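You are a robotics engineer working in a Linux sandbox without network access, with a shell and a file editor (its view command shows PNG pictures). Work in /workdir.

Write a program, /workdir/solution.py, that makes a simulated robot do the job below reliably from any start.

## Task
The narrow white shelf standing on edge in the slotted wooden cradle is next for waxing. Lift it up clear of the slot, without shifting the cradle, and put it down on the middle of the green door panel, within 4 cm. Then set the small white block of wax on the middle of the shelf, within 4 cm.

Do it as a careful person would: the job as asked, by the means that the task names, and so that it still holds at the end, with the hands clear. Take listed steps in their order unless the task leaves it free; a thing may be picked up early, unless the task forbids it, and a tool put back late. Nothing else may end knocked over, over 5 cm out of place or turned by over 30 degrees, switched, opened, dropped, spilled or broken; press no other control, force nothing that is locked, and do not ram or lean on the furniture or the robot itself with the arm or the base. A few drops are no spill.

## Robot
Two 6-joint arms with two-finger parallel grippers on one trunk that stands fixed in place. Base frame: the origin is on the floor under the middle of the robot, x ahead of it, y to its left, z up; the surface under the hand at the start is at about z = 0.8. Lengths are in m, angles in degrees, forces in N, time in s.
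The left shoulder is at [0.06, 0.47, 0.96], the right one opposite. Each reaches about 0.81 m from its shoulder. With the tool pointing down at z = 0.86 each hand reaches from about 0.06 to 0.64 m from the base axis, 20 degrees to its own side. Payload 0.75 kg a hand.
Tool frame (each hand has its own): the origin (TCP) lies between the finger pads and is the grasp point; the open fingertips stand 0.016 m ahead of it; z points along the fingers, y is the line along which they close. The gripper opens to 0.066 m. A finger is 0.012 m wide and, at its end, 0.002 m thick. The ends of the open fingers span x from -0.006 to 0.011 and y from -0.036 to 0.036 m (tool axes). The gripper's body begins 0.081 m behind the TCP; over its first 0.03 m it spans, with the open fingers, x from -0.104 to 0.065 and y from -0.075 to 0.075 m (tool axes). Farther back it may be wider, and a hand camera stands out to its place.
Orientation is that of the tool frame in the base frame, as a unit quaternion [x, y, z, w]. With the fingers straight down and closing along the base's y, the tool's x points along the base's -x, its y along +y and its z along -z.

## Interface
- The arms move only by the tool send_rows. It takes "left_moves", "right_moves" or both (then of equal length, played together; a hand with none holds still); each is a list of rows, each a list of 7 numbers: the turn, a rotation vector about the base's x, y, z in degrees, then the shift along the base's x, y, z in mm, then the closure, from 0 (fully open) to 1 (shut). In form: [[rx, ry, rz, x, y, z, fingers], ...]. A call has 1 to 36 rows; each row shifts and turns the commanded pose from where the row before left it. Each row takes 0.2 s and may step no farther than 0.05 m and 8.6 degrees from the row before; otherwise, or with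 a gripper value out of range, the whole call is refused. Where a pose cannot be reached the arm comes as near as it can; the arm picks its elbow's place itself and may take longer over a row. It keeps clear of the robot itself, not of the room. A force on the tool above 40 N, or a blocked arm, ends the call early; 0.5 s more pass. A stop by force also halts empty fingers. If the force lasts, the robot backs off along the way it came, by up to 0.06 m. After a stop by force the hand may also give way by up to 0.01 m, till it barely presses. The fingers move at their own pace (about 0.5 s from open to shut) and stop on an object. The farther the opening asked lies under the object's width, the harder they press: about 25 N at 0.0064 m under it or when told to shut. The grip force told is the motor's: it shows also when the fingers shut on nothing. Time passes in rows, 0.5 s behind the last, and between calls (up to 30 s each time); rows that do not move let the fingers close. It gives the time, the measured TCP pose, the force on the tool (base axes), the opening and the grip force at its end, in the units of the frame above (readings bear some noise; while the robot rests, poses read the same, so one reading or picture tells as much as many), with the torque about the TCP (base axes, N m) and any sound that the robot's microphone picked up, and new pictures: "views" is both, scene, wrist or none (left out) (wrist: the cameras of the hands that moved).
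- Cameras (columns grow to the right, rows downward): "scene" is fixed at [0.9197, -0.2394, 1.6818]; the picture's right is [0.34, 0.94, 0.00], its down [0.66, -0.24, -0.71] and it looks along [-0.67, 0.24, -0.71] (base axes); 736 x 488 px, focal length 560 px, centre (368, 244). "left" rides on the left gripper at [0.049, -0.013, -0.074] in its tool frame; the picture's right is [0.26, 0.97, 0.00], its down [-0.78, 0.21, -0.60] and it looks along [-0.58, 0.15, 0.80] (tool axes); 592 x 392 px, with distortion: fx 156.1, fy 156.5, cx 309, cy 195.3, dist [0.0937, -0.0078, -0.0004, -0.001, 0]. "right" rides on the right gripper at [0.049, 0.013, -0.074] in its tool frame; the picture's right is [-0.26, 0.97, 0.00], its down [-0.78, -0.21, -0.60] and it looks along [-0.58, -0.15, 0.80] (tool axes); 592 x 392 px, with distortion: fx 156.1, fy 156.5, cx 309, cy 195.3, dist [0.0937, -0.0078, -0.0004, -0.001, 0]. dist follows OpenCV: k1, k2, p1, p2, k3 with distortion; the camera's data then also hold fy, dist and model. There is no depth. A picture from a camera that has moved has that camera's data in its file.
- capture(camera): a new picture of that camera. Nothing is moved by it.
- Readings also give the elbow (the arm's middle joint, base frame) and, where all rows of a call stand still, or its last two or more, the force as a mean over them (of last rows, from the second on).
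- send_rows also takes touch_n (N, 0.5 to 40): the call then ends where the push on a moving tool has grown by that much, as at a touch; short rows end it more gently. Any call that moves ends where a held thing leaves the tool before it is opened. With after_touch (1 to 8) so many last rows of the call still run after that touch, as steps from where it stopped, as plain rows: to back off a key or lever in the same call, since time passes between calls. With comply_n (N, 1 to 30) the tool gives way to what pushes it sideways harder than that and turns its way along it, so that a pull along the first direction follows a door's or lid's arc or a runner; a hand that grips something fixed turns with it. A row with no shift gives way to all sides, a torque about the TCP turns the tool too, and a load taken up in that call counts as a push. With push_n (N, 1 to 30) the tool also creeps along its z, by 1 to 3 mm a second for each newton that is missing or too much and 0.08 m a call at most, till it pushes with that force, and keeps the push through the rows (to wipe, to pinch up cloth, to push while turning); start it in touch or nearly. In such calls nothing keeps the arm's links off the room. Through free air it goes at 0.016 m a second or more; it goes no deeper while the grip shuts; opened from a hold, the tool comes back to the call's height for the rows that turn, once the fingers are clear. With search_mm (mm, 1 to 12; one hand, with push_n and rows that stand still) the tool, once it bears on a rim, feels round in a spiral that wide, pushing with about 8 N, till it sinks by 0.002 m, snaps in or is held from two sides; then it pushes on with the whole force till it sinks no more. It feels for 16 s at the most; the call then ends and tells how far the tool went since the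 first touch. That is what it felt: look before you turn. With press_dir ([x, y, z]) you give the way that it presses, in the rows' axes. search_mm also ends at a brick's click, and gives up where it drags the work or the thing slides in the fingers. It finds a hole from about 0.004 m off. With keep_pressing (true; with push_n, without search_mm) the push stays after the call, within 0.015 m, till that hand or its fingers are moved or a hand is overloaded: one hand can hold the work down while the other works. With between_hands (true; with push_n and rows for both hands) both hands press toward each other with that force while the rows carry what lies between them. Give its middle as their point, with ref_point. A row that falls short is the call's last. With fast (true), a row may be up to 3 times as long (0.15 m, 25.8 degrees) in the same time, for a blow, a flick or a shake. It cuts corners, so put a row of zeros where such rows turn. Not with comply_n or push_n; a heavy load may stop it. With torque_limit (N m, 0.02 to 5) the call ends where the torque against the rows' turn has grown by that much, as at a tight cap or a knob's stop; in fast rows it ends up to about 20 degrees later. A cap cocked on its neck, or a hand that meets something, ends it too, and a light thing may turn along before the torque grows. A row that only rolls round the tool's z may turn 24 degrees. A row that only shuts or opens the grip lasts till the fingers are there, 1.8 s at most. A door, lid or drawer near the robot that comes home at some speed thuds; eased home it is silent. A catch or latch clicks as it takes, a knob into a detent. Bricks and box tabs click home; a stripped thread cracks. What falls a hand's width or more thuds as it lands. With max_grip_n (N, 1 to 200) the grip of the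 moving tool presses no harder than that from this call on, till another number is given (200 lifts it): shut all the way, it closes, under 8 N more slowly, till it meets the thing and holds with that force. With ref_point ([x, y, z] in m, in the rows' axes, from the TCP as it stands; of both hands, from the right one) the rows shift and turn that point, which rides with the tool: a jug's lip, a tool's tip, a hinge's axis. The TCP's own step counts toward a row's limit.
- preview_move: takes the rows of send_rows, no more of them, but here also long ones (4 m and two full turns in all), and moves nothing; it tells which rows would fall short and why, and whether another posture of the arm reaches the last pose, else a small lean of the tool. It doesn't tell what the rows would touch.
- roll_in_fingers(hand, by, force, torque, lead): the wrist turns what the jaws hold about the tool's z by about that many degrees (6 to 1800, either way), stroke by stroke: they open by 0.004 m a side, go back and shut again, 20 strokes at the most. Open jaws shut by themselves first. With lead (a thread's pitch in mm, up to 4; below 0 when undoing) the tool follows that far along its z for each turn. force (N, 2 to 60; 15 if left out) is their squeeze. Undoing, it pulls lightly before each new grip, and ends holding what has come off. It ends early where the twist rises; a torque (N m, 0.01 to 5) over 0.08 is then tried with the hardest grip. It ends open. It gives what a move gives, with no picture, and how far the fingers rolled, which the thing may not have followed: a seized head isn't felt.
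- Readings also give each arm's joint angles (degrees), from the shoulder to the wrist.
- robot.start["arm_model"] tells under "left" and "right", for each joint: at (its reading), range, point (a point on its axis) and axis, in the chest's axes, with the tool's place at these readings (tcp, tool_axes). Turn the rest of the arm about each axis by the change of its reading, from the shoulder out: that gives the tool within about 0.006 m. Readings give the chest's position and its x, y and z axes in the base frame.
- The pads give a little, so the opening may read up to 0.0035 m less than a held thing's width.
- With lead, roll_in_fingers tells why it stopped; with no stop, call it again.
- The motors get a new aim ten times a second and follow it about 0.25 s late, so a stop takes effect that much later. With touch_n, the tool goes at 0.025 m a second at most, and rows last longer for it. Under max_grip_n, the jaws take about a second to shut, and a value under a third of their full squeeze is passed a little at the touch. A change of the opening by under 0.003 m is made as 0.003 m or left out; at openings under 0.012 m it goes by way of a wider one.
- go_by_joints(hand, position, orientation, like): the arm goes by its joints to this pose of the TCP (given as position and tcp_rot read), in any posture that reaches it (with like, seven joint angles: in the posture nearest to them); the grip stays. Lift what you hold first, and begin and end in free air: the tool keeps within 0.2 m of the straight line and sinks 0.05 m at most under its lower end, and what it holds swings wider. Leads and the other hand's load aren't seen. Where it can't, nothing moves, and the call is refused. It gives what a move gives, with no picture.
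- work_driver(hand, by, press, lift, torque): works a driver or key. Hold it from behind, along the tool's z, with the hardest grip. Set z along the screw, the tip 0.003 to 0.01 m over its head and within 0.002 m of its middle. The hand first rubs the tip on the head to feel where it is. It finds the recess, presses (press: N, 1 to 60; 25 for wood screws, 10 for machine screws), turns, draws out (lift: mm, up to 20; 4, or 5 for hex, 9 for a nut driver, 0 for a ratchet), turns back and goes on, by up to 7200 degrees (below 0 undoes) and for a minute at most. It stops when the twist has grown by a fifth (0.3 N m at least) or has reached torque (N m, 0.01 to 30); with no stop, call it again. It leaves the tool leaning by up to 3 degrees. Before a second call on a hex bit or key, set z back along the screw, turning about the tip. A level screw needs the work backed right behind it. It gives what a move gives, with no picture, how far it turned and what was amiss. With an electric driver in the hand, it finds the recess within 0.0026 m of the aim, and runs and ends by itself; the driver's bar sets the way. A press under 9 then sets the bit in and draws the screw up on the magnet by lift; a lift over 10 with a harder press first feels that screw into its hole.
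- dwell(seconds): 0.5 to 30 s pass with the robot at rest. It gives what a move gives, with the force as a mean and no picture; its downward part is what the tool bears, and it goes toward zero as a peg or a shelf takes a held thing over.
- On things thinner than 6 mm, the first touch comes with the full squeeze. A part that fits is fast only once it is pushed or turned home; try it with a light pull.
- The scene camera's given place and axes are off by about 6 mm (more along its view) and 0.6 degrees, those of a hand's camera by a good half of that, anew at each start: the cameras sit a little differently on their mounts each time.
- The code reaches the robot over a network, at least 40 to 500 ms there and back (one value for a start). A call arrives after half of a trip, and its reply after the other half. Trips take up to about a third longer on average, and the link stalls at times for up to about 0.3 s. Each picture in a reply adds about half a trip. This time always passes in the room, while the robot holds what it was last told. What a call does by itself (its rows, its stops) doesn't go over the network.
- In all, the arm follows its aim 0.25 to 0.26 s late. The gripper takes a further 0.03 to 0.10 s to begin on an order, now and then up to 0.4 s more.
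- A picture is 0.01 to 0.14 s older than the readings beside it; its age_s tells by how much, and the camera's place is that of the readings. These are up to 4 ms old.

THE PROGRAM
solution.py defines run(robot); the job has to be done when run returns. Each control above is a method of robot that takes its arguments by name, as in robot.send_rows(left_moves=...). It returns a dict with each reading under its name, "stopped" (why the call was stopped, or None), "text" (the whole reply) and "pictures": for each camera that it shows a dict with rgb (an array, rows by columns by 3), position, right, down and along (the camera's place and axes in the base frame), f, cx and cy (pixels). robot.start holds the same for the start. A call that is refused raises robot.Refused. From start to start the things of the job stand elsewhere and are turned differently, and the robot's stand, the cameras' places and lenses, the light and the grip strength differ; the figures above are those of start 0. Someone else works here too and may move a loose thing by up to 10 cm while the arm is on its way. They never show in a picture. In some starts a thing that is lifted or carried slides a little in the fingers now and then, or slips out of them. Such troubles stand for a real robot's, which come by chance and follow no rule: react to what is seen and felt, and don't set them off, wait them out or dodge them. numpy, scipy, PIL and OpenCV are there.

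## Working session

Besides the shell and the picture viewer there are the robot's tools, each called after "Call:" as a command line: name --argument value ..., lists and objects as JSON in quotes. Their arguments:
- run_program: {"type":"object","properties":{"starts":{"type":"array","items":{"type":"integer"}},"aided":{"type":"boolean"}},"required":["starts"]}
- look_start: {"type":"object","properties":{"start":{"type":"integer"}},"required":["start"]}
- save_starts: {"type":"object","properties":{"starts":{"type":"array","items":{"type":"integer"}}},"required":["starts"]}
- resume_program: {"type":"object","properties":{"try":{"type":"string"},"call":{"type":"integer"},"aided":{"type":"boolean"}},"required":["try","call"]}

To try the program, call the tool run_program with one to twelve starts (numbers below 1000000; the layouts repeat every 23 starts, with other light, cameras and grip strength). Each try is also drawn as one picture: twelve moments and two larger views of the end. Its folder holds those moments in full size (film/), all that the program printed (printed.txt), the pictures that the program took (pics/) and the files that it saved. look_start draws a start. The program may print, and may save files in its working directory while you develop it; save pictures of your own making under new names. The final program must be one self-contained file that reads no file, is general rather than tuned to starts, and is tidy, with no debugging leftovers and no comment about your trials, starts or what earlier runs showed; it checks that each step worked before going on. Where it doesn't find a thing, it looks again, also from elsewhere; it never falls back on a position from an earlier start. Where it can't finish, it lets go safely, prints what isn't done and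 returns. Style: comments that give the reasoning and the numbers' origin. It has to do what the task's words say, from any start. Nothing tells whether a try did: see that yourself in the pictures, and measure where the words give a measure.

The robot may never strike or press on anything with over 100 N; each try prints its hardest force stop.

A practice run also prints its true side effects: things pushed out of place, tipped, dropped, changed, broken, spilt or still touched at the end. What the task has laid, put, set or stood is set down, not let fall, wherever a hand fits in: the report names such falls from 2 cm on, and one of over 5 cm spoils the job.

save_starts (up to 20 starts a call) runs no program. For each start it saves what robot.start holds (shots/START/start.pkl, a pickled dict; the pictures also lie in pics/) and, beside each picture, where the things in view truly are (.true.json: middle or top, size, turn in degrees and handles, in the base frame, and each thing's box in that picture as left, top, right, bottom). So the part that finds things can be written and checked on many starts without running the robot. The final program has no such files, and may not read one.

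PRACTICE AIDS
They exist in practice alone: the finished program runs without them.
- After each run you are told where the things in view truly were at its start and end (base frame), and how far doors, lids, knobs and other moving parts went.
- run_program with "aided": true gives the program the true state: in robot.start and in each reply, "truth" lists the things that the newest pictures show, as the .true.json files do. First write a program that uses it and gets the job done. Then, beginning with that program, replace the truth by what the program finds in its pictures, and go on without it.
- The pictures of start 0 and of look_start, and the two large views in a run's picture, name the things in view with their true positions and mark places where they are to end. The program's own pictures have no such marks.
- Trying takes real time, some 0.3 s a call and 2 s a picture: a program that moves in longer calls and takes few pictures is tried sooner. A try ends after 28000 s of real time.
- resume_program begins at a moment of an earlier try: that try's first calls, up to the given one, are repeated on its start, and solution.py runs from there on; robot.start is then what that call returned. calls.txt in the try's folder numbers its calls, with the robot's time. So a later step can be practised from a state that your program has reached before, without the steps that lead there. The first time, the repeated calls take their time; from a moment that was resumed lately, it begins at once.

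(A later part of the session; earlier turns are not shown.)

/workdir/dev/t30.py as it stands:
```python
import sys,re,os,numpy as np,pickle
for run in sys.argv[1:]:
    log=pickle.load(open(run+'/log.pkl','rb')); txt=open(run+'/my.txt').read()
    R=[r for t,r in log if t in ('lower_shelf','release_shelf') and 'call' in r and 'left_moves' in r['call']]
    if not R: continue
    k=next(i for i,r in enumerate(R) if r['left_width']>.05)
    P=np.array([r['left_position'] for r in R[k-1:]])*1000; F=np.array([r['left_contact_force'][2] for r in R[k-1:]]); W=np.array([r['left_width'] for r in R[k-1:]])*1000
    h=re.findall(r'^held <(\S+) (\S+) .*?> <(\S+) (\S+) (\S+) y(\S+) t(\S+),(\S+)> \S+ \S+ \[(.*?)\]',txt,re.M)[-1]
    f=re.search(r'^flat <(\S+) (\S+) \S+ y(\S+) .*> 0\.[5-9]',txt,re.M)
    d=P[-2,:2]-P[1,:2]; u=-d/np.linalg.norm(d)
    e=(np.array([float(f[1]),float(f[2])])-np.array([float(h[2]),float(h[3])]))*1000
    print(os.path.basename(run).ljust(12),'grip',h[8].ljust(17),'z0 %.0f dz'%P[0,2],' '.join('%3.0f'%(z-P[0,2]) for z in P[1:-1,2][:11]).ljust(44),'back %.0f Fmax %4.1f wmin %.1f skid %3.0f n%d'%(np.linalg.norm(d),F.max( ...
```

```bash
cd /workdir; python3 dev/summ.py runs/013* | cut -c1-400; python3 dev/t30.py runs/013*; for r in 53 40; do sed -n '/^near shelf/,/^held/p' runs/013_start$r/my.txt | cut -c1-150; done
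```

```text
013_start40 D0.90 W0.96/0.94 S0.51 s0.66 n0.78 n0.59 H0.92/0.92/y46.4 H0.88/0.78/y46.4 F0.86 M15/0.69 Xp0.00/-0.08/-0.08 Xw0.82/0.37/0.35 [r20] w0.75 w0.73 w0.61 W0.66/0.62 F0.75 M17/0.69 Xp0.56/0.31/0.26 Fz (16.7, '#90set_down_wax') 
013_start42 D0.95 W0.94/0.92 S0.56 s0.60 n0.85 n0.57 H0.86/0.91/y30.4 H0.85/0.81/y39.7 F0.82 M5/0.79 Xp0.00/-0.08/-0.08 Xw0.77/0.45/0.35 [r25] w0.72 w0.53 w0.62 W0.77/0.74 F0.80 M4/0.81 Xp0.52/0.29/0.27 Fz (21.8, '#83set_down_wax') 
013_start44 D0.77 W0.91/0.90 S0.57 s0.64 n0.82 n0.47 H0.91/0.90/y24.4 H0.85/0.70/y25.9 F0.82 M24/0.58 Xp0.00/-0.08/-0.08 Xw0.63/0.46/0.34 [l15] w0.71 w0.71 w0.00 F0.85 M24/0.58 Xp0.00/-0.08/-0.08 Xw0.73/0.49/0.43 [l0] w0.72 w0.72 w0.74 F0.88 M24/0.58 Xp0.41/0.38/0.28 Fz (15.1, '#91set_down_wax') 
013_start52 D0.93 W0.95/0.93 S0.53 s0.69 n0.88 n0.52 H0.84/0.93/y37.9 H0.87/0.88/y36.7 F0.87 M12/0.68 Xp0.00/-0.08/-0.08 Xw0.84/0.32/0.49 [l25] w0.79 w0.77 w0.71 F0.87 M13/0.68 Xp0.53/0.29/0.24 Fz (12.2, '#87set_down_wax') 
013_start53 D0.90 W0.96/0.92 S0.53 s0.66 n0.81 n0.49 H0.85/0.92/y38.0 H0.90/0.82/y37.2 F0.85 M6/0.93 Xp0.00/-0.08/-0.08 Xw0.85/0.37/0.39 [r30] w0.78 w0.69 w0.75 W0.92/0.84 F0.89 M7/0.94 Xp0.52/0.33/0.27 Fz (14.6, '#79set_down_wax') 
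013_start54 D0.93 W0.92/0.91 S0.53 s0.60 n0.86 n0.63 H0.90/0.90/y31.9 H0.90/0.87/y35.4 F0.83 M10/0.83 Xp0.00/-0.08/-0.08 Xw0.81/0.46/0.41 [r30] w0.72 w0.69 w0.61 W0.80/0.81 F0.90 M10/0.84 Xp0.50/0.36/0.33 Fz (15.2, '#85set_down_wax') 
013_start55 D0.88 W0.91/0.82 S0.54 s0.53 n0.79 n0.77 H0.71/0.87/y41.1 H0.80/0.82/y48.6 F0.82 M16/0.75 Xp0.00/-0.08/-0.08 Xw0.79/0.54/0.42 [l10] w0.79 w0.78 w0.78 STOP F0.81 M16/0.76 Xp0.00/-0.08/-0.08 Xw0.78/0.51/0.40 [l10] w0.71 w0.64 w0.68 F0.81 M16/0.76 Xp0.56/0.34/0.33 Fz (10.3, '#69take_wax') 
013_start56 D0.96 W0.96/0.93 S0.66 s0.64 n0.87 n0.78 H0.90/0.95/y14.2 H0.80/0.82/y15.3 F0.86 M10/0.95 Xp0.07/-0.02/-0.04 Xw0.81/0.53/0.35 [l20] w0.79 w0.73 w0.69 F0.85 M10/0.95 Xp0.70/0.44/0.39 Fz (8.4, '#82set_down_wax') 
013_start57 D0.89 W0.89/0.89 S0.48 s0.66 n0.88 n0.46 H0.89/0.87/y44.1 H0.90/0.79/y44.0 F0.85 M8/0.70 Xp0.09/0.03/0.01 Xw0.72/0.40/0.42 [l25] w0.78 w0.81 w0.67 F0.85 M9/0.71 Xp0.59/0.36/0.33 Fz (11.1, '#82set_down_wax') 
013_start58 D0.61 W0.59/0.90 S0.69 s0.65 n0.82 n0.34 H0.78/0.68/y52.8 H0.75/0.64/y50.7 F0.78 M9/0.59 Xp0.00/-0.08/-0.08 Xw0.75/0.38/0.43 [l20] w0.63 w0.09 F0.78 M9/0.59 Xp0.00/-0.08/-0.08 Xw0.76/0.36/0.42 [l20] w0.64 w0.49 w0.53 STOP F0.78 M9/0.59 Xp0.00/-0.08/-0.08 Xw0.78/0.37/0.28 [l20] w0.59 w0.51 w0.53 F0.78 M10/0.60 Xp0.57/0.31/0.24 Fz (14.0, '#121back_off') 
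013_start59 D0.84 W0.89/0.93 S0.48 s0.62 n0.81 n0.82 H0.77/0.81/y27.1 H0.81/0.77/y27.7 F0.88 M21/0.79 Xp0.00/-0.08/-0.08 Xw0.75/0.47/0.34 [r0] w0.77 w0.76 w0.80 W0.76/0.78 F0.90 M20/0.79 Xp0.49/0.38/0.24 Fz (18.5, '#83set_down_wax') 
013_start60 D0.89 W0.90/0.91 S0.52 s0.70 n0.91 n0.49 H0.78/0.88/y47.9 H0.83/0.79/y47.8 F0.85 M5/0.69 Xp0.00/-0.08/-0.08 Xw0.82/0.50/0.43 [r5] w0.78 w0.75 w0.70 W0.60/0.78 F0.87 M5/0.70 Xp0.49/0.25/0.20 Fz (13.1, '#87set_down_wax') 
013_start40  grip -1.8 46.4 -1.8    z0 881 dz  -4 -12 -25 -23 -24 -28 -27 -22 -13 -15      back 50 Fmax  4.7 wmin 66.0 skid  -8 n12
013_start42  grip 7.7 39.7 3.2      z0 882 dz -14 -20 -19 -25 -25 -21 -13 -14              back 50 Fmax  6.3 wmin 65.5 skid   3 n10
013_start44  grip 8.4 25.9 8.1      z0 879 dz  -4 -13 -13 -15 -14 -10  -7                  back 51 Fmax  5.7 wmin 64.5 skid -19 n9
013_start52  grip 3.4 36.7 -2.8     z0 876 dz  -2 -11 -16 -17 -20 -20 -18 -15              back 47 Fmax  3.8 wmin 66.0 skid  -8 n10
013_start53  grip 10.7 37.2 -5.6    z0 873 dz  -1 -14 -17 -21 -22 -14                      back 46 Fmax  3.9 wmin 65.8 skid  -2 n8
013_start54  grip -4.8 35.4 0.7     z0 876 dz  -1 -16 -21 -21 -21 -16 -10                  back 50 Fmax  3.7 wmin 65.3 skid  -8 n9
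013_start55  grip -3.6 48.6 -6.9    z0 890 dz  -5 -16 -23 -25 -25 -24 -18 -15              back 47 Fmax  5.1 wmin 65.1 skid   3 n10
013_start56  grip 4.8 15.3 8.2      z0 872 dz  -9 -10 -11 -17 -15  -5  -5                  back 49 Fmax  7.2 wmin 65.3 skid  -3 n9
013_start57  grip -9.6 44.0 -0.9    z0 881 dz   1  -3 -12 -20 -23 -23 -23 -21 -15          back 49 Fmax  3.8 wmin 65.3 skid  -3 n11
013_start58  grip 3.6 50.7 8.0      z0 878 dz  -1  -9 -20 -24 -24 -24 -22 -16              back 51 Fmax  5.5 wmin 65.0 skid  -2 n10
013_start59  grip 10.6 27.7 7.0     z0 878 dz  -3  -9 -17 -24 -24 -14  -9 -10              back 50 Fmax  3.6 wmin 65.2 skid   9 n10
013_start60  grip -2.5 47.8 -0.5    z0 883 dz  -2 -21 -21 -22 -22 -22 -22 -21 -19 -18      back 49 Fmax  7.3 wmin 64.0 skid  -0 n12
near shelf <0.486 0.229 0.878 y90.0 t-0.0,90.0> 0.807 0.0009913 [0.9 -6.0 -4.6 3.4 1.6 1.7]
        #10 take_shelf left t25 p[0.483, 0.2326, 0.9299] w0.0660 F[3.7, -2.1, 5.8]
        #11 take_shelf left t26 p[0.4851, 0.2345, 0.9282] w0.0660 F[3.5, -2.1, 6.6]
near shelf <0.486 0.229 0.878 y89.9 t-0.0,90.0> 0.4939 0.001664 [1.0 -7.0 -7.9 3.4 1.5 1.5]
        #13 take_shelf left t28 p[0.4854, 0.2367, 0.9218] w0.0660 F[2.8, -1.4, 5.8]
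at shelf 0.001143 [0.6 0.3 0.9]
        #14 take_shelf left t29 p[0.4855, 0.2366, 0.9207] w0.0156 F[0.6, 0.3, 7.8]
        #15 lift_shelf left t30 p[0.4846, 0.237, 0.9208] w0.0156 F[-8.1, 1.4, -3.1]
        #16 lift_shelf left t31 p[0.4839, 0.2389, 0.9222] w0.0156 F[-14.5, 3.2, -7.8]
        #17 lift_shelf left t32 p[0.4856, 0.238, 0.926] w0.0156 F[-11.8, 4.2, -8.6]
        #18 lift_shelf left t33 p[0.4859, 0.2366, 0.9263] w0.0156 F[2.7, 0.3, -7.3]
        #19 lift_shelf left t34 p[0.4859, 0.2354, 0.9286] w0.0156 F[16.0, -4.3, -7.5]
        #20 lift_shelf left t35 p[0.4853, 0.2353, 0.9346] w0.0156 F[8.5, -3.5, -11.0]
        #21 lift_shelf left t36 p[0.4843, 0.2375, 0.9397] w0.0156 F[1.5, -0.7, -14.3]
        #22 lift_shelf left t36 p[0.4858, 0.2378, 0.9465] w0.0156 F[0.4, -0.2, -14.3]
        #23 lift_shelf left t37 p[0.4872, 0.2364, 0.9531] w0.0156 F[-1.2, 0.3, -13.8]
        #24 lift_shelf left t38 p[0.4866, 0.236, 0.9602] w0.0156 F[7.3, -2.4, -11.4]
        #25 lift_shelf left t39 p[0.4849, 0.2359, 0.9676] w0.0156 F[0.2, -0.9, -13.4]
        #26 lift_shelf left t40 p[0.4856, 0.2361, 0.9744] w0.0156 F[1.4, -1.9, -13.6]
        #27 lift_shelf left t41 p[0.487, 0.2368, 0.9809] w0.0156 F[0.9, -0.5, -14.2]
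lift 0.001526
        #28 lift_shelf left t43 p[0.4901, 0.2356, 1.0405] w0.0156 F[1.2, -0.3, -13.6]
        #29 carry_shelf left t48 p[0.3143, -0.1143, 0.9592] w0.0156 F[-3.4, 20.9, -2.0]
      T30 shelf[0.343, -0.122, 0.944, -91.0, 58] cradle[0.484, 0.235, 0.83, -90.0, 0]
   guesses (0.8487, 0.4944, 0.8489, 0.8482, 0.8491, 0.8408, 0.8485)
held <0.353 -0.118 0.808 y89.6 t0.0,0.0> <0.349 -0.125 0.944 y88.3 t-0.4,30.4> 0.8491 0.9245 [9.6 38.0 -5.0] [2.7 -1.3 0.7]
near shelf <0.478 0.197 0.878 y89.6 t0.0,90.0> 0.7756 0.0006228 [0.1 -3.3 -0.5 -1.0 -2.3 -4.4]
        #10 take_shelf left t28 p[0.4796, 0.2003, 0.9297] w0.0660 F[2.4, -0.6, 5.7]
        #11 take_shelf left t29 p[0.4753, 0.1994, 0.9235] w0.0660 F[-9.7, 3.1, 1.1]
        #12 take_shelf left t30 p[0.4755, 0.2003, 0.9222] w0.0660 F[-9.4, 5.0, 0.5]
        #13 take_shelf left t31 p[0.4781, 0.2008, 0.9268] w0.0660 F[-16.1, 6.6, -1.7]
near shelf <0.477 0.197 0.878 y89.6 t0.0,90.0> 0.5925 0.001488 [0.2 -3.6 -0.9 -0.9 -2.1 -4.2]
        #15 take_shelf left t32 p[0.4805, 0.2015, 0.9193] w0.0660 F[1.4, -0.1, 7.1]
        #16 take_shelf left t33 p[0.4767, 0.2018, 0.9126] w0.0660 F[3.2, -0.7, 6.8]
        #17 take_shelf left t34 p[0.4752, 0.2014, 0.9102] w0.0660 F[-14.3, 6.9, -0.6]
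        #18 take_shelf left t35 p[0.476, 0.2007, 0.9125] w0.0660 F[-15.1, 7.0, -2.0]
        #19 take_shelf left t36 p[0.4766, 0.2004, 0.9137] w0.0660 F[-15.7, 6.3, -1.2]
at shelf 0.000818 [-0.4 -0.7 -0.2]
        #20 take_shelf left t37 p[0.4775, 0.2006, 0.9138] w0.0156 F[-5.2, 3.0, 1.1]
        #21 lift_shelf left t38 p[0.4767, 0.2017, 0.9143] w0.0156 F[-14.6, 5.0, -6.5]
        #22 lift_shelf left t39 p[0.4769, 0.203, 0.9166] w0.0156 F[-11.7, 6.1, -7.5]
        #23 lift_shelf left t40 p[0.4776, 0.2009, 0.9178] w0.0160 F[-1.2, 1.0, -4.7]
        #24 lift_shelf left t41 p[0.4771, 0.1999, 0.9189] w0.0156 F[-2.8, 0.8, -12.6]
        #25 lift_shelf left t42 p[0.4771, 0.2, 0.9214] w0.0156 F[4.5, -2.7, -12.7]
        #26 lift_shelf left t43 p[0.4774, 0.2001, 0.9281] w0.0156 F[3.3, -1.8, -13.2]
        #27 lift_shelf left t44 p[0.4779, 0.201, 0.9349] w0.0156 F[1.6, -0.3, -14.7]
        #28 lift_shelf left t45 p[0.4784, 0.2008, 0.9409] w0.0156 F[1.5, -0.9, -14.4]
        #29 lift_shelf left t46 p[0.4786, 0.1999, 0.9478] w0.0156 F[1.4, -0.7, -14.2]
        #30 lift_shelf left t46 p[0.4777, 0.1999, 0.9555] w0.0156 F[1.1, -0.5, -13.2]
        #31 lift_shelf left t48 p[0.4777, 0.1993, 0.9623] w0.0156 F[1.6, -1.3, -15.2]
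        #32 lift_shelf left t48 p[0.478, 0.2006, 0.9701] w0.0156 F[1.0, -1.8, -13.3]
lift 0.003734
        #33 lift_shelf left t50 p[0.4807, 0.1995, 1.0342] w0.0156 F[2.1, -1.3, -13.3]
        #34 carry_shelf left t55 p[0.3089, -0.1461, 0.9604] w0.0156 F[-3.7, 24.3, -3.2]
      T35 shelf[0.352, -0.145, 0.938, -93.0, 58] cradle[0.477, 0.199, 0.83, -90.0, 0]
   guesses (0.9212, 0.912, 0.6448, 0.2459, 0.9212, 0.9213, 0.9211)
held <0.344 -0.151 0.808 y90.1 t0.0,0.0> <0.350 -0.145 0.940 y87.2 t3.1,30.2> 0.9213 0.9158 [-2.2 46.4 -2.8] [2.9 3.2 -0.3]
```

```bash
cd /workdir; for r in 55 58; do sed -n '/^at wax/,$p' runs/013_start$r/my.txt | cut -c1-170 | grep -vE '^(track|flat|measured|   fitted)' | head -64; echo; done
```

```text
at wax 0.001261
        #69 take_wax left t98 p[0.3577, 0.2235, 0.8264] w0.0391 F[2.6, -6.3, 10.3]
        #70 take_wax left t99 p[0.3559, 0.2262, 0.8267] w0.0391 F[-0.8, 0.7, -4.4]
        #71 take_wax left t100 p[0.3555, 0.2259, 0.8318] w0.0391 F[3.1, -2.0, -8.9]
        #72 take_wax left t101 p[0.3579, 0.2237, 0.8404] w0.0391 F[3.7, -3.2, -7.7]
  !! STOP 73 take_wax stopped in row 5 (left hand): the held thing left the tool; the commanded pose is now the measured one
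        #73 take_wax left t103 p[0.3606, 0.2215, 0.9198] w0.0000 F[1.8, -0.5, 0.9]
        #74 back_off left t104 p[0.3606, 0.2215, 0.9198] w0.0658 F[-2.2, 2.3, -0.1]
        #75 back_off left t105 p[0.3572, 0.224, 0.9281] w0.0658 F[0.4, 0.0, -9.5]
        #76 back_off left t106 p[0.3564, 0.2183, 0.9487] w0.0658 F[1.8, 0.4, -8.9]
        #77 back_off left t108 p[0.3548, 0.2191, 0.9689] w0.0658 F[1.0, -0.7, -7.5]
        #78 back_off left t109 p[0.3569, 0.2169, 1.0376] w0.0658 F[1.0, -0.3, -7.0]
        #79 rest left t111 p[0.3021, 0.4597, 1.1075] w0.0658 F[1.6, -0.2, -6.9]
      T80 wax[0.352, 0.208, 0.812, 6.0, 0]
wax plain ((0, None), (-0.08, None), (-0.08, None))
wax white ((0.7837, <0.352 0.203 0.812 y6.2 t0.0,0.0>), (0.5059, <0.352 0.202 0.819 y11.1 t0.0,0.0>), (0.4034, <0.357 0.198 0.824 y8.0 t0.0,0.0>))
plan left 276.2 10 True
        #82 take_wax left t124 p[0.3439, 0.2261, 0.9394] w0.0658 F[-9.6, 6.1, 0.8]
        #83 take_wax left t125 p[0.349, 0.2208, 0.9319] w0.0658 F[-9.4, 6.9, 0.5]
wrist wax 0.11 <0.347 0.223 0.812 y9.4 t0.0,0.0> 0.7083
        #85 take_wax left t127 p[0.349, 0.2233, 0.9096] w0.0658 F[2.1, -2.6, 5.6]
        #86 take_wax left t128 p[0.3452, 0.2322, 0.8881] w0.0658 F[1.0, -0.4, 6.6]
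        #87 take_wax left t129 p[0.3452, 0.2331, 0.8833] w0.0658 F[1.1, -1.8, 6.4]
wrist wax 0.06 <0.349 0.219 0.812 y9.4 t0.0,0.0> 0.6372
        #89 take_wax left t131 p[0.3482, 0.2252, 0.8588] w0.0658 F[-10.0, 8.1, -0.5]
        #90 take_wax left t131 p[0.3508, 0.2199, 0.8567] w0.0658 F[-10.0, 7.8, 0.3]
wrist wax 0.03 <0.354 0.215 0.812 y7.9 t0.0,0.0> 0.6811
        #92 take_wax left t133 p[0.3505, 0.2179, 0.8448] w0.0658 F[-10.6, 6.4, 3.7]
        #93 take_wax left t134 p[0.3542, 0.2166, 0.8333] w0.0658 F[-9.0, 6.8, 3.7]
        #94 take_wax left t134 p[0.3585, 0.214, 0.8301] w0.0658 F[1.5, -1.1, 5.3]
        #95 take_wax left t135 p[0.3564, 0.2143, 0.8282] w0.0658 F[0.7, -2.1, 3.7]
at wax 0.002389
        #96 take_wax left t137 p[0.3558, 0.2147, 0.8278] w0.0490 F[-1.4, 1.2, 5.7]
        #97 take_wax left t138 p[0.3532, 0.2168, 0.8283] w0.0490 F[-0.5, -0.8, -4.9]
        #98 take_wax left t139 p[0.3529, 0.218, 0.8327] w0.0490 F[1.3, -1.0, -8.5]
        #99 take_wax left t140 p[0.3554, 0.2147, 0.8432] w0.0490 F[4.1, -3.9, -7.2]
        #100 take_wax left t141 p[0.3597, 0.2115, 0.9365] w0.0490 F[0.7, -1.1, -9.5]
        #101 set_down_wax left t144 p[0.3714, -0.0307, 0.9521] w0.0490 F[-12.9, 21.9, -5.9]
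        #102 set_down_wax left t145 p[0.3684, -0.0324, 0.93] w0.0490 F[2.3, -5.7, 5.1]
        #103 set_down_wax left t146 p[0.3688, -0.0316, 0.907] w0.0490 F[1.1, -4.3, 4.9]
        #104 set_down_wax left t148 p[0.3697, -0.0314, 0.8862] w0.0490 F[1.3, -2.8, 5.0]
set 0.001972 5
        #105 set_down_wax left t148 p[0.3694, -0.0307, 0.8761] w0.0490 F[3.1, -2.1, 5.8]
        #106 set_down_wax left t150 p[0.3693, -0.0321, 0.865] w0.0490 F[2.8, -2.9, 6.0]
        #107 set_down_wax left t150 p[0.3691, -0.0328, 0.8603] w0.0490 F[5.1, -7.7, 10.1]
set 0.002803 10.1
        #108 back_off left t151 p[0.3682, -0.0315, 0.8569] w0.0660 F[-0.2, 0.4, 3.1]
        #109 back_off left t152 p[0.3652, -0.0268, 0.8561] w0.0660 F[-0.4, -0.3, -5.0]
        #110 back_off left t154 p[0.3661, -0.0287, 0.8712] w0.0660 F[10.1, -17.0, -2.4]
        #111 back_off left t155 p[0.3669, -0.0299, 0.8928] w0.0660 F[8.8, -15.6, -2.8]
        #112 back_off left t156 p[0.3667, -0.029, 0.9759] w0.0660 F[-0.3, 1.4, -7.6]
        #113 rest left t160 p[0.3009, 0.4586, 1.1208] w0.0660 F[2.4, -0.4, -6.9]
        #114 rest left t161 p[0.2997, 0.4615, 1.1055] w0.0660 F[8.7, -2.0, 6.9]
      T115 wax[0.364, -0.045, 0.844, 29.0, 0]
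wax plain ((0.5552, <0.366 -0.050 0.844 y29.6 t0.0,0.0>), (0.3379, <0.370 -0.047 0.851 y23.4 t0.0,0.0>), (0.3347, <0.385 -0.052 0.856 y89.8 t0.0,0.0>))

at wax 0.001306
        #82 take_wax left t155 p[0.3466, 0.2108, 0.831] w0.0390 F[-0.7, 2.2, 5.0]
        #83 take_wax left t157 p[0.3445, 0.2123, 0.8317] w0.0390 F[-1.9, 0.5, -4.8]
        #84 take_wax left t158 p[0.3428, 0.2133, 0.8351] w0.0390 F[-0.2, 0.7, -11.3]
        #85 take_wax left t159 p[0.3454, 0.2099, 0.8438] w0.0390 F[-2.1, 0.4, -11.2]
  !! STOP 86 take_wax stopped in row 5 (left hand): the held thing left the tool; the commanded pose is now the measured one
        #86 take_wax left t162 p[0.3516, 0.2086, 0.9401] w0.0000 F[-0.2, -1.2, -0.5]
        #87 back_off left t163 p[0.3515, 0.2083, 0.9402] w0.0656 F[-1.6, -1.2, -0.1]
        #88 back_off left t164 p[0.3491, 0.2136, 0.9469] w0.0656 F[-0.4, -0.5, -10.6]
        #89 back_off left t166 p[0.3539, 0.2163, 0.967] w0.0656 F[-1.1, -0.7, -11.3]
        #90 back_off left t167 p[0.3532, 0.2218, 0.9865] w0.0656 F[-0.7, -1.5, -10.3]
        #91 back_off left t168 p[0.3543, 0.2238, 1.059] w0.0656 F[-0.2, -0.4, -9.9]
        #92 rest left t171 p[0.1427, 0.2939, 1.1157] w0.0656 F[4.2, -7.0, 2.8]
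        #93 rest left t172 p[0.1385, 0.3005, 1.102] w0.0656 F[3.1, -10.8, 10.7]
      T94 wax[0.326, 0.237, 0.812, -74.0, 0]
wax plain ((0, None), (-0.08, None), (-0.08, None))
wax white ((0.7797, <0.326 0.238 0.812 y106.1 t0.0,0.0>), (0.3739, <0.327 0.249 0.819 y109.5 t0.0,0.0>), (0.2846, <0.330 0.254 0.824 y106.8 t0.0,0.0>))
plan left 286.1 20 True
        #96 take_wax left t187 p[0.314, 0.2781, 0.9283] w0.0656 F[0.2, -0.8, 6.8]
wrist wax 0.11 <0.329 0.238 0.812 y105.0 t0.0,0.0> 0.5862
        #98 take_wax left t190 p[0.3186, 0.2678, 0.9055] w0.0656 F[2.3, 0.0, 7.5]
        #99 take_wax left t191 p[0.3222, 0.2582, 0.8791] w0.0656 F[-1.0, 1.7, 6.7]
wrist wax 0.06 <0.334 0.239 0.812 y106.8 t0.0,0.0> 0.5054
        #101 take_wax left t193 p[0.3268, 0.2532, 0.8596] w0.0656 F[3.1, 0.3, 8.2]
wrist wax 0.03 <0.333 0.242 0.812 y108.1 t0.0,0.0> 0.5285
        #103 take_wax left t195 p[0.3277, 0.2488, 0.8492] w0.0656 F[3.2, -1.5, 7.7]
        #104 take_wax left t196 p[0.3283, 0.2492, 0.8367] w0.0656 F[2.5, -2.0, 7.4]
        #105 take_wax left t197 p[0.329, 0.249, 0.8325] w0.0656 F[1.8, 0.9, 6.5]
at wax 0.00108
        #106 take_wax left t199 p[0.3288, 0.2494, 0.8319] w0.0390 F[-4.2, 2.1, 6.6]
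        #107 take_wax left t200 p[0.3255, 0.2518, 0.8327] w0.0390 F[-0.2, -0.4, -7.1]
        #108 take_wax left t201 p[0.3255, 0.2508, 0.8384] w0.0390 F[1.3, -2.9, -10.1]
        #109 take_wax left t202 p[0.3276, 0.2505, 0.8467] w0.0390 F[-1.8, -1.4, -10.9]
        #110 take_wax left t204 p[0.332, 0.2476, 0.9406] w0.0390 F[0.3, -0.2, -11.4]
        #111 set_down_wax left t207 p[0.43, -0.0273, 0.9544] w0.0390 F[-18.3, 24.5, -6.3]
        #112 set_down_wax left t209 p[0.43, -0.03, 0.9337] w0.0390 F[4.9, -7.8, 6.5]
        #113 set_down_wax left t210 p[0.4279, -0.0265, 0.9016] w0.0387 F[8.7, -12.3, 5.6]
        #114 set_down_wax left t211 p[0.4284, -0.027, 0.8964] w0.0387 F[4.2, -6.5, 6.2]
        #115 set_down_wax left t212 p[0.428, -0.0269, 0.8904] w0.0387 F[4.0, -5.1, 6.6]
set 0.001618 6.6
        #116 set_down_wax left t214 p[0.4276, -0.0272, 0.8805] w0.0387 F[5.4, -5.9, 6.8]
        #117 set_down_wax left t215 p[0.4277, -0.0272, 0.8734] w0.0387 F[5.5, -6.7, 8.4]
        #118 set_down_wax left t216 p[0.428, -0.028, 0.8729] w0.0387 F[-8.6, 11.8, 10.5]
        #119 set_down_wax left t217 p[0.4292, -0.0289, 0.8673] w0.0390 F[-13.8, 18.3, 10.8]
        #120 set_down_wax left t218 p[0.4293, -0.029, 0.8671] w0.0390 F[-13.9, 19.5, 13.5]
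set 0.00575 13.5
        #121 back_off left t219 p[0.4303, -0.026, 0.8568] w0.0656 F[5.2, -4.5, 14.0]
        #122 back_off left t220 p[0.4252, -0.022, 0.8569] w0.0656 F[17.5, -20.3, 3.8]
        #123 back_off left t222 p[0.4211, -0.0176, 0.857] w0.0659 F[8.3, -10.9, -6.0]
        #124 back_off left t223 p[0.4235, -0.0199, 0.8728] w0.0659 F[-0.7, -0.1, -8.2]
        #125 back_off left t225 p[0.4268, -0.0198, 0.8956] w0.0659 F[1.9, -3.6, -7.8]
        #126 back_off left t226 p[0.4265, -0.0184, 0.9759] w0.0659 F[-3.8, 6.1, -9.4]
        #127 rest left t230 p[0.1422, 0.2979, 1.1318] w0.0659 F[4.8, -9.5, 8.1]
        #128 rest left t231 p[0.1377, 0.301, 1.1033] w0.0659 F[4.9, -7.6, 9.3]
      T129 shelf[0.428, -0.028, 0.824, -3.0, 90] wax[0.438, -0.029, 0.844, -54.0, 0]
wax plain ((0.5667, <0.437 -0.028 0.844 y125.7 t0.0,0.0>), (0.3126, <0.430 -0.016 0.851 y117.2 t0.0,0.0>), (0.237, <0.441 -0.050 0.856 y152.4 t0.0,0.0>))
```

```bash
cd /workdir && wc -l dev/main.py && sed -n 1,420p dev/main.py
```

```text
1164 dev/main.py
"""Lifts the shelf out of its cradle, lays it on the green door panel and sets the wax block on it.

The hands truly lie some degrees from where they are read, and the force readings are mostly
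friction. So every step is steered by sight: box models of the things are fitted to the edges in
the pictures, together with the error of each camera's pose.
Lengths are in m and angles in degrees; only the spreads of the fits are in mm.
"""
import itertools

import cv2
import numpy as np
from scipy.optimize import least_squares
from scipy.spatial.transform import Rotation

UP = np.array([0.0, 0.0, 1.0])
TABLE_Z = 0.8


# ---------------------------------------------------------------- geometry

def turn(vector):
    return Rotation.from_rotvec(vector, degrees=True).as_matrix()


def rotvec(matrix):
    return Rotation.from_matrix(matrix).as_rotvec(degrees=True)


def heading(angle):
    return turn(angle * UP)[:, 0]


def bearing(vector):
    return np.degrees(np.arctan2(vector[1], vector[0]))


def wrap(angle, period=360):
    return (angle + period / 2) % period - period / 2


def apart(a, b):
    """Distance seen from above."""
    return np.linalg.norm((a - b)[:2])


def ramp(x, zero, one):
    return np.clip((x - zero) / (one - zero), 0.0, 1.0)


class Box:
    """A thing as a box; size is along the columns of axes. band is the width of a strip on its +y side."""

    def __init__(self, centre, axes, size, colour=None, band=None):
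        self.centre = np.array(centre, float)
        self.axes = axes
        self.size = np.array(size, float)
        self.colour = colour
        self.band = band

    def at(self, centre, axes=None):
        return Box(centre, self.axes if axes is None else axes, self.size, self.colour, self.band)

    def moved(self, step):
        """Shifted by step[:3] (mm: lengthwise, across and up) and turned about its middle by step[3:]."""
        return self.at(self.centre + turn(self.yaw * UP) @ step[:3] / 1000, turn(step[3:]) @ self.axes)

    def step_to(self, other):
        return np.concatenate([turn(-self.yaw * UP) @ (other.centre - self.centre) * 1000, rotvec(other.axes @ self.axes.T)])

    @property
    def yaw(self):
        return bearing(self.axes[:, 0])

    @property
    def extent(self):
        """Half its size along the base's axes."""
        return np.abs(self.axes) @ self.size / 2

    @property
    def top(self):
        return self.centre[2] + self.extent[2]

    def distance(self, points):
        """How far the points are from the box; below 0 inside it."""
        beyond = np.abs((points - self.centre) @ self.axes) - self.size / 2
        return np.linalg.norm(np.maximum(beyond, 0), axis=-1) + np.minimum(beyond.max(-1), 0)

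    def covers(self, points, margin):
        """Which of the points lie over or under this level box, widened by margin."""
        return (np.abs((points - self.centre) @ self.axes)[..., :2] < self.size[:2] / 2 + margin).all(-1)

    def hides(self, eye, points):
        """Which of the points lie behind this box as seen from eye (slab test)."""
        origin = (eye - self.centre) @ self.axes
        ray = (points - eye) @ self.axes + 1e-12
        a, b = (-self.size / 2 - origin) / ray, (self.size / 2 - origin) / ray
        enter, leave = np.minimum(a, b).max(-1), np.maximum(a, b).min(-1)
        return (enter < leave) & (enter < 1) & (leave > 0)

    def edge_points(self, spacing):
        """Points along the 12 edges in the box's axes, each with its piece of edge, the normals of the
        two faces that meet there, the way out of the box, whether it is on the band, and whether it is
        below the top of a block (thicker than the boards)."""
        rows, unit = [], np.eye(3)
        for k, a, b in itertools.product(range(3), (-1, 1), (-1, 1)):
            first, second = a * unit[(k + 1) % 3], b * unit[(k + 2) % 3]
            count = max(1, round(self.size[k] / spacing))
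            for s in (np.arange(count) + 0.5) / count - 0.5:
                point = (s * unit[k] + (first + second) / 2) * self.size
                rows.append((point, unit[k] * self.size[k] / count, first, second))
        points, along, first, second = np.swapaxes(np.array(rows), 0, 1)
        outward = first + second
        banded = (outward[:, 1] > 0) & (self.band is not None)
        if self.band is not None:
            points[banded] = points[banded] * [1, 1, self.band / self.size[2]] + [0, 0.002, 0]
            outward[banded, 1] = 0
        return points, along, first, second, outward, banded, (outward[:, 2] <= 0) & (self.size[2] > 0.02)


# The things' sizes. The shelf's upper edge carries a strip that is 2 mm high and wider than the
# board; it is what a hand sees from above. The cradle's slot holds the shelf 18 mm over the table.
LEVEL = np.eye(3)
BOARD = Box([0, 0, TABLE_Z + 0.008], LEVEL, [0.32, 0.12, 0.016], "white")
STANDING = Box([0, 0, TABLE_Z + 0.078], turn([90, 0, 0]), BOARD.size, "white", band=0.0215)
DOOR = Box([0, 0, TABLE_Z + 0.008], LEVEL, [0.296, 0.176, 0.016], "green")
# The wax is 50 x 40 x 25 mm, but with its rounded edges it looks this large.
WAX_SIZE = np.array([0.0475, 0.0375, 0.024])
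# The plate that the arms stand on ends 0.18 m ahead and is 3 cm higher than the table.
PLATE = Box([-0.02, 0, TABLE_Z - 0.02], LEVEL, [0.4, 1.4, 0.1])
# The part of the table that is searched: corners (x, y).
BENCH = np.array([0.19, -0.4]), np.array([0.66, 0.55])


def cradle_of(shelf):
    """The cradle under a standing shelf: its cheeks and its wider foot."""
    axes, middle = turn(shelf.yaw * UP), shelf.centre[:2]
    return [Box([*middle, TABLE_Z + 0.03], axes, [0.2, 0.08, 0.06]),
            Box([*middle, TABLE_Z + 0.009], axes, [0.2, 0.12, 0.018])]


# ---------------------------------------------------------------- sight

class Drift:
    """How far a camera or hand truly is from where it is read: a shift (mm) and a turn."""

    def __init__(self, mm, degrees):
        self.spread = np.repeat([float(mm), float(degrees)], 3)
        self.set(np.zeros(6))

    def set(self, value):
        self.value, self.shift, self.twist = value, value[:3] / 1000, turn(value[3:])

    def settle(self):
        """Keeps it as it is from now on, so that a half-hidden thing can't pull it away."""
        self.spread = np.zeros(6)

    @property
    def settled(self):
        return not self.spread.any()


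class View:
    """A picture with its camera. screens are boxes round the arms that may be in the way.
    For a hand's camera, tool is the hand's pose as read."""

    def __init__(self, picture, drift, screens=(), tool=None):
        self.drift, self.screens = drift, screens
        self.told_eye = np.array(picture["position"], float)
        self.told_axes = np.column_stack([picture[key] for key in ("right", "down", "along")])
        self.focal = np.array([picture["f"], picture.get("fy", picture["f"])])
        self.middle = np.array([picture["cx"], picture["cy"]]) - 0.5
        self.dist = picture.get("dist", np.zeros(5))
        self.pivot, self.fingers = self.told_eye, []
        if tool is not None:
            # A hand errs mostly by a turn about its TCP. Its open fingers are two blocks in the
            # camera's axes, from 3 mm inside their pads outward and from just past their tips back.
            self.pivot, axes = tool
            self.fingers = [Box((self.pivot + axes @ [-0.044, side, -0.042] - self.told_eye) @ self.told_axes,
                                self.told_axes.T @ axes, [0.112, 0.12, 0.12]) for side in (-0.09, 0.09)]

        # Colours are taken as logarithms and relative to the table's wood, which cancels the
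        # camera's exposure and cast. White is about 0.4 cooler than wood, the door also greener.
        self.rgb = picture["rgb"].astype(np.float32)
        self.sharp = cv2.GaussianBlur(self.rgb, (0, 0), 0.6)
        red, green, blue = np.moveaxis(np.log(cv2.GaussianBlur(self.rgb, (0, 0), 0.9) + 8), 2, 0)
        tint = np.dstack([(red + green + blue) / 3, red - blue, green - (red + blue) / 2])
        self.light, warm, green = np.moveaxis(tint - self.wood(tint), 2, 0)
        greenish = ramp(green - 0.09 * warm, 0.02, 0.06)
        self.maps = {"white": ramp(warm, -0.05, -0.35) * (1 - greenish) * ramp(self.light, -0.7, -0.3),
                     "green": ramp(warm, -0.15, -0.4) * greenish * ramp(self.light, -1.3, -0.9)}

    def wood(self, tint):
        """The tint of the table: of what lies in its plane, the warmest part that isn't dark."""
        x, y = np.mgrid[0.22:0.7:0.005, -0.4:0.6:0.005]
        pixels, inside = self.project(np.stack([x, y, np.full_like(x, TABLE_Z)], -1))
        pixels = np.unique(pixels[inside] // 8, axis=0) * 8 + 4   # so that far parts count no more than they show
        tint = sample(tint, pixels) if inside.any() else tint.reshape(-1, 3)
        tint = tint[tint[:, 0] > np.percentile(tint[:, 0], 90) - 0.7]
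        return np.median(tint[tint[:, 1] > np.percentile(tint[:, 1], 80) - 0.15], 0)

    @property
    def eye(self):
        return self.pivot + self.drift.shift + self.drift.twist @ (self.told_eye - self.pivot)

    def local(self, points):
        return (points - self.eye) @ (self.drift.twist @ self.told_axes)

    def pixels(self, points):
        local = self.local(points)
        flat = local[..., :2] / np.maximum(local[..., 2:], 1e-3)
        r2 = np.minimum((flat ** 2).sum(-1, keepdims=True), 6.0)   # the lens model folds back beyond this
        k1, k2, p1, p2, _ = self.dist
        x, y = flat[..., :1], flat[..., 1:]
        bent = flat * (1 + k1 * r2 + k2 * r2 ** 2) + 2 * (p1 * y + p2 * x) * flat + r2 * np.array([p2, p1])
        return bent * self.focal + self.middle

    def project(self, points):
        """The points' pixels, and which of them are in the picture and not behind the robot."""
        local, pixels = self.local(points), self.pixels(points)
        limit = np.array(self.rgb.shape[1::-1]) - 4
        inside = (local[..., 2] > 0.01) & (pixels > 3).all(-1) & (pixels < limit).all(-1)
        for finger in self.fingers:
            inside &= ~finger.hides(np.zeros(3), local)
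        for screen in self.screens:
            inside &= ~screen.hides(self.eye, points)
        return pixels, inside

    def mark_plain(self, board):
        """Marks a lying board's top as a plain ground: any edge in it belongs to a thing on it."""
        corners = np.array([[-1, -1, 1], [1, -1, 1], [1, 1, 1], [-1, 1, 1]]) * (board.size / 2 - [0.007, 0.007, 0])
        rim = np.linspace(corners, np.roll(corners, -1, 0), 10, axis=1).reshape(-1, 3)
        pixels = np.clip(self.pixels(board.centre + rim @ board.axes.T), -2000, 2000).astype(np.int32)
        self.maps["plain"] = cv2.fillPoly(np.zeros_like(self.light), [pixels], 1.0)

    def outline(self, centres, axes, shape, hidden_by):
        """For edge points (shape) of boxes at these poses: their pixels, outward normals, lengths in
        pixels (0 where unseen), whether they are on the rim, where the colour has to change, and
        whether they are low on a block, whose shaded sides may take on the colour of the wood."""
        points, along, first, second, outward = [x @ np.swapaxes(axes, -1, -2) for x in shape[:5]]
        points = points + centres[..., None, :]
        sight = self.eye - points
        faces = (first * sight).sum(-1) > 0, (second * sight).sum(-1) > 0
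        pixels, seen = self.project(points)
        seen &= faces[0] | faces[1]
        for other in hidden_by:
            seen &= ~other.hides(self.eye, points)
        tangent = (self.pixels(points + 0.1 * along) - pixels) * 10
        length = np.linalg.norm(tangent, axis=-1) + 1e-9
        normal = np.stack([tangent[..., 1], -tangent[..., 0]], -1) / length[..., None]
        outward = self.pixels(points + 1e-3 * outward) - pixels
        normal *= np.where((normal * outward).sum(-1) < 0, -1, 1)[..., None]
        return pixels, normal, length * seen, (faces[0] != faces[1]) | shape[5], shape[6]

    def step(self, colour, inner, outer):
        """How clearly an edge with this colour inside runs between the pixels, up to 1.
        On a plain ground, white on white, only the brightness changes."""
        within, beyond = sample(self.maps[colour], inner), sample(self.maps[colour], outer)
        return self.crease(inner, outer) * within * beyond if colour == "plain" else within - beyond

    def crease(self, inner, outer):
        """How clearly the brightness changes between the pixels, up to 1; the dark robot doesn't count."""
        a, b = sample(self.light, inner), sample(self.light, outer)
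        return ramp(np.abs(a - b), 0.02, 0.2) * ramp(np.minimum(a, b), -1.2, -0.8)


def sample(image, pixels):
    flat = pixels.reshape(-1, 2).astype(np.float32)
    count = len(flat)
    flat = np.resize(flat, (count // 1024 + 1, 1024, 2))   # remap takes at most 32767 a side
    values = cv2.remap(np.ascontiguousarray(image, np.float32), flat, None, cv2.INTER_LINEAR,
                       borderMode=cv2.BORDER_REPLICATE)
    return values.reshape(-1, *image.shape[2:])[:count].reshape(*pixels.shape[:-1], *image.shape[2:])


def edge_scores(view, box, centres, axes, gap, hidden_by):
    """For each pose: how many pixels of the box's edges show (felt up to gap pixels to either side),
    and how many are in view. The shaded edges inside the rim tell a block from a spot of paint."""
    shape = box.edge_points(max(box.size.max() / 16, 0.012))
    scores = []
    for i in range(0, len(centres), 2000):
        pixels, normal, length, rim, low = view.outline(centres[i:i + 2000], axes[i:i + 2000], shape, hidden_by)
        step = sum(view.step(box.colour, pixels - g * normal, pixels + g * normal) for g in (gap / 2, gap)) / 2
        inner, outer = pixels - gap / 2 * normal, pixels + gap / 2 * normal
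        crease = view.crease(inner, outer)
        coloured = np.maximum(sample(view.maps[box.colour], inner), sample(view.maps[box.colour], outer))
        if box.colour != "plain":
            step = np.where(rim, step, np.maximum(np.abs(step), crease * coloured))
            step = np.where(low, np.maximum(step, 0.6 * crease), step)
        scores.append([(length * step).sum(1), length.sum(1)])
    return np.concatenate(scores, axis=1)


def likeness(views, box, hidden_by=()):
    """The share of the box's edges that the views show; a box that is mostly out of sight counts low."""
    shown, seen = sum(edge_scores(v, box, box.centre[None], box.axes[None], 4, hidden_by)[:, 0] for v in views)
    return shown / (seen + 30)


def search(view, box, window, step, yaws, hidden_by=(), keep=1, allowed=None):
    """Tries the box at a grid of places and turns about the vertical; gives the best distinct poses."""
    low, high = window
    x, y = np.mgrid[low[0]:high[0]:step, low[1]:high[1]:step]
    centres = np.column_stack([x.ravel(), y.ravel(), np.full(x.size, box.centre[2])])
    # Only places where the middle of its top has the colour, or is covered, are worth trying.
    tops = centres + UP * box.extent[2]
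    pixels, inside = view.project(tops)
    likely = inside & (sample(cv2.dilate(view.maps[box.colour], np.ones((5, 5))), pixels) > 0.4)
    for other in [*hidden_by, *view.screens]:
        likely |= other.hides(view.eye, tops) & (box.size[0] > 0.1)
    if allowed is not None:
        likely &= allowed(centres)
    centres = centres[likely]
    if not len(centres):
        return []
    gap = np.clip(step * view.focal[0] / np.median(np.linalg.norm(centres - view.eye, axis=1)), 3, 16)
    axes = np.tile(turn(np.outer(yaws, UP)) @ box.axes, (len(centres), 1, 1))
    centres = np.repeat(centres, len(yaws), 0)
    scores = edge_scores(view, box, centres, axes, gap, hidden_by)[0]
    found = []
    while len(found) < keep and scores.max() > 10:
        best = scores.argmax()
        found.append(box.at(centres[best], axes[best]))
        scores[np.linalg.norm(centres - centres[best], axis=1) < 0.03] = 0
    return found


def match_edges(view, box, reach, hidden_by):
    """Looks up to reach pixels to either side of the box's edges for the true ones. A wide reach
    trusts only the change of colour at the rim; a narrow one takes the sharpest step at any edge."""
    shape = box.edge_points(0.005)
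    # The shaded sides of a lying board may or may not show its colour, so that changes anywhere on them.
    vague = (shape[4][:, 2] <= 0) & (reach > 3) & (box.extent[2] < 0.01)
    shape[0][vague, 2] = 0
    pixels, normal, length, rim, low = view.outline(box.centre, box.axes, shape, hidden_by)
    use = (length > 0) & (rim & ~low | (reach <= 3))
    points, pixels, normal, length = shape[0][use], pixels[use], normal[use], length[use]
    if not use.any():
        return points, pixels, normal, length, length
    offsets = np.arange(-reach, reach + 0.1, 0.5)
    across = normal[:, None]
    line = pixels[:, None] + offsets[:, None] * across
    step = view.step(box.colour, line - 2 * across, line + 2 * across)
    if reach > 3:
        strength, least = step * (1 - 0.4 * (offsets / reach) ** 2), 0.15
    else:
        contrast = np.linalg.norm(sample(view.sharp, line - 0.7 * across) - sample(view.sharp, line + 0.7 * across), axis=-1)
        coloured = sample(view.maps[box.colour], line - 2 * across) > 0.3
        contrast *= np.where((rim & ~shape[5])[use, None], ramp(step, 0.03, 0.15), coloured)
        strength, least = contrast, 8.0   # grey levels; the grain stays below
    best = np.clip(strength.argmax(1), 1, len(offsets) - 2)
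    before, peak, after = (strength[np.arange(len(best)), best + k] for k in (-1, 0, 1))
    good = (peak > least) & (peak >= np.maximum(before, after))
    offset = offsets[best] + 0.25 * (after - before) / np.maximum(2 * peak - before - after, 1e-6)
    # A match is as sure as its reach allows, and no surer than the things are true to a box: 1 mm.
    rough = np.where(vague[use], box.size[2], 0.001) * view.focal[0] / view.local(box.centre + points @ box.axes.T)[:, 2]
    doubt = np.hypot(max(0.6, reach / 4), rough)
    # Neighbours err alike, so 30 pixels of edge count as one measurement.
    weight = np.sqrt(np.minimum(length / 30, 1))
    return points[good], (pixels + offset[:, None] * normal)[good], normal[good], weight[good], doubt[good]


WIDE, NARROW = (20, 14, 9, 6, 4, 2.5, 2.5), (8, 5, 3, 2.5)
# How far a fit may move a thing (see Box.moved).
IN_HAND, IN_SLOT, FIXED = [12, 12, 12, 4, 4, 4], [0, 8, 0, 0, 0, 1.5], [0] * 6
ON_TABLE, SIDEWAYS = [30, 30, 0, 0, 0, 15], [0, 30, 0, 0, 0, 15]


def fit(views, boxes, spreads, reaches, hidden_by=(), with_drifts=True, starts=None):
    """Moves the boxes (by about their spreads) and the views' drifts till the edges agree.
    starts are where the boxes seem to be under the drifts as they are now."""
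    now = starts or boxes
    drifts = list(dict.fromkeys(view.drift for view in views)) if with_drifts else []
    spread = np.concatenate([drift.spread for drift in drifts] + list(spreads)).astype(float)
    state = np.concatenate([drift.value for drift in drifts] + [box.step_to(start) for box, start in zip(boxes, now)])
    free = spread > 0
    if not free.any():
        return boxes

    def apply(values):
        state[free] = values
        parts = state.reshape(-1, 6).copy()
        for drift, part in zip(drifts, parts):
            drift.set(part)
        return [box.moved(part) for box, part in zip(boxes, parts[len(drifts):])]

    def residuals(values):
        moved = apply(values)
        out = [values / spread[free]]
        for view, k, (points, pixels, normal, weight, doubt) in matches:
            miss = ((view.pixels(moved[k].centre + points @ moved[k].axes.T) - pixels) * normal).sum(1) / doubt
            out.append(1.5 * weight * np.sign(miss) * np.sqrt(np.log1p(miss ** 2)))   # Cauchy loss
        return np.concatenate(out)

    for reach in reaches:
        matches = [(view, k, match_edges(view, box, reach, [*hidden_by, *now[:k], *now[k + 1:]]))
                   for view in views for k, box in enumerate(now)]
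        now = apply(least_squares(residuals, state[free], x_scale=np.minimum(spread[free], 5), max_nfev=8).x)
    return now


def find(views, box, window, step, yaws, hidden_by=(), allowed=None, spread=ON_TABLE):
    """Searches each view for the box; gives the place that all views together bear out best, and its likeness."""
    best, best_likeness = None, 0.0
    for view in views:
        for guess in search(view, box, window, step, yaws, hidden_by, 4, allowed):
            found, = fit(views, [guess], [spread], NARROW, hidden_by, with_drifts=False)
            score = likeness(views, found, hidden_by)
            if score > best_likeness:
                best, best_likeness = found, score
    return best, best_likeness


def find_anew(views, *what, **how):
    """find for a hand's first look from a new posture. Its camera may point 8 degrees higher or lower than
    read, and things then seem too large or small for their place; so it searches for that angle too."""
    drift, tries = views[0].drift, []
    for pitch in range(-9, 10, 3):
        drift.set(np.concatenate([np.zeros(3), pitch * views[0].told_axes[:, 0]]))
        found, score = find(views, *what, **how)
        tries.append((score - 0.001 * pitch ** 2, drift.value, found, score))   # small angles are likelier
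```

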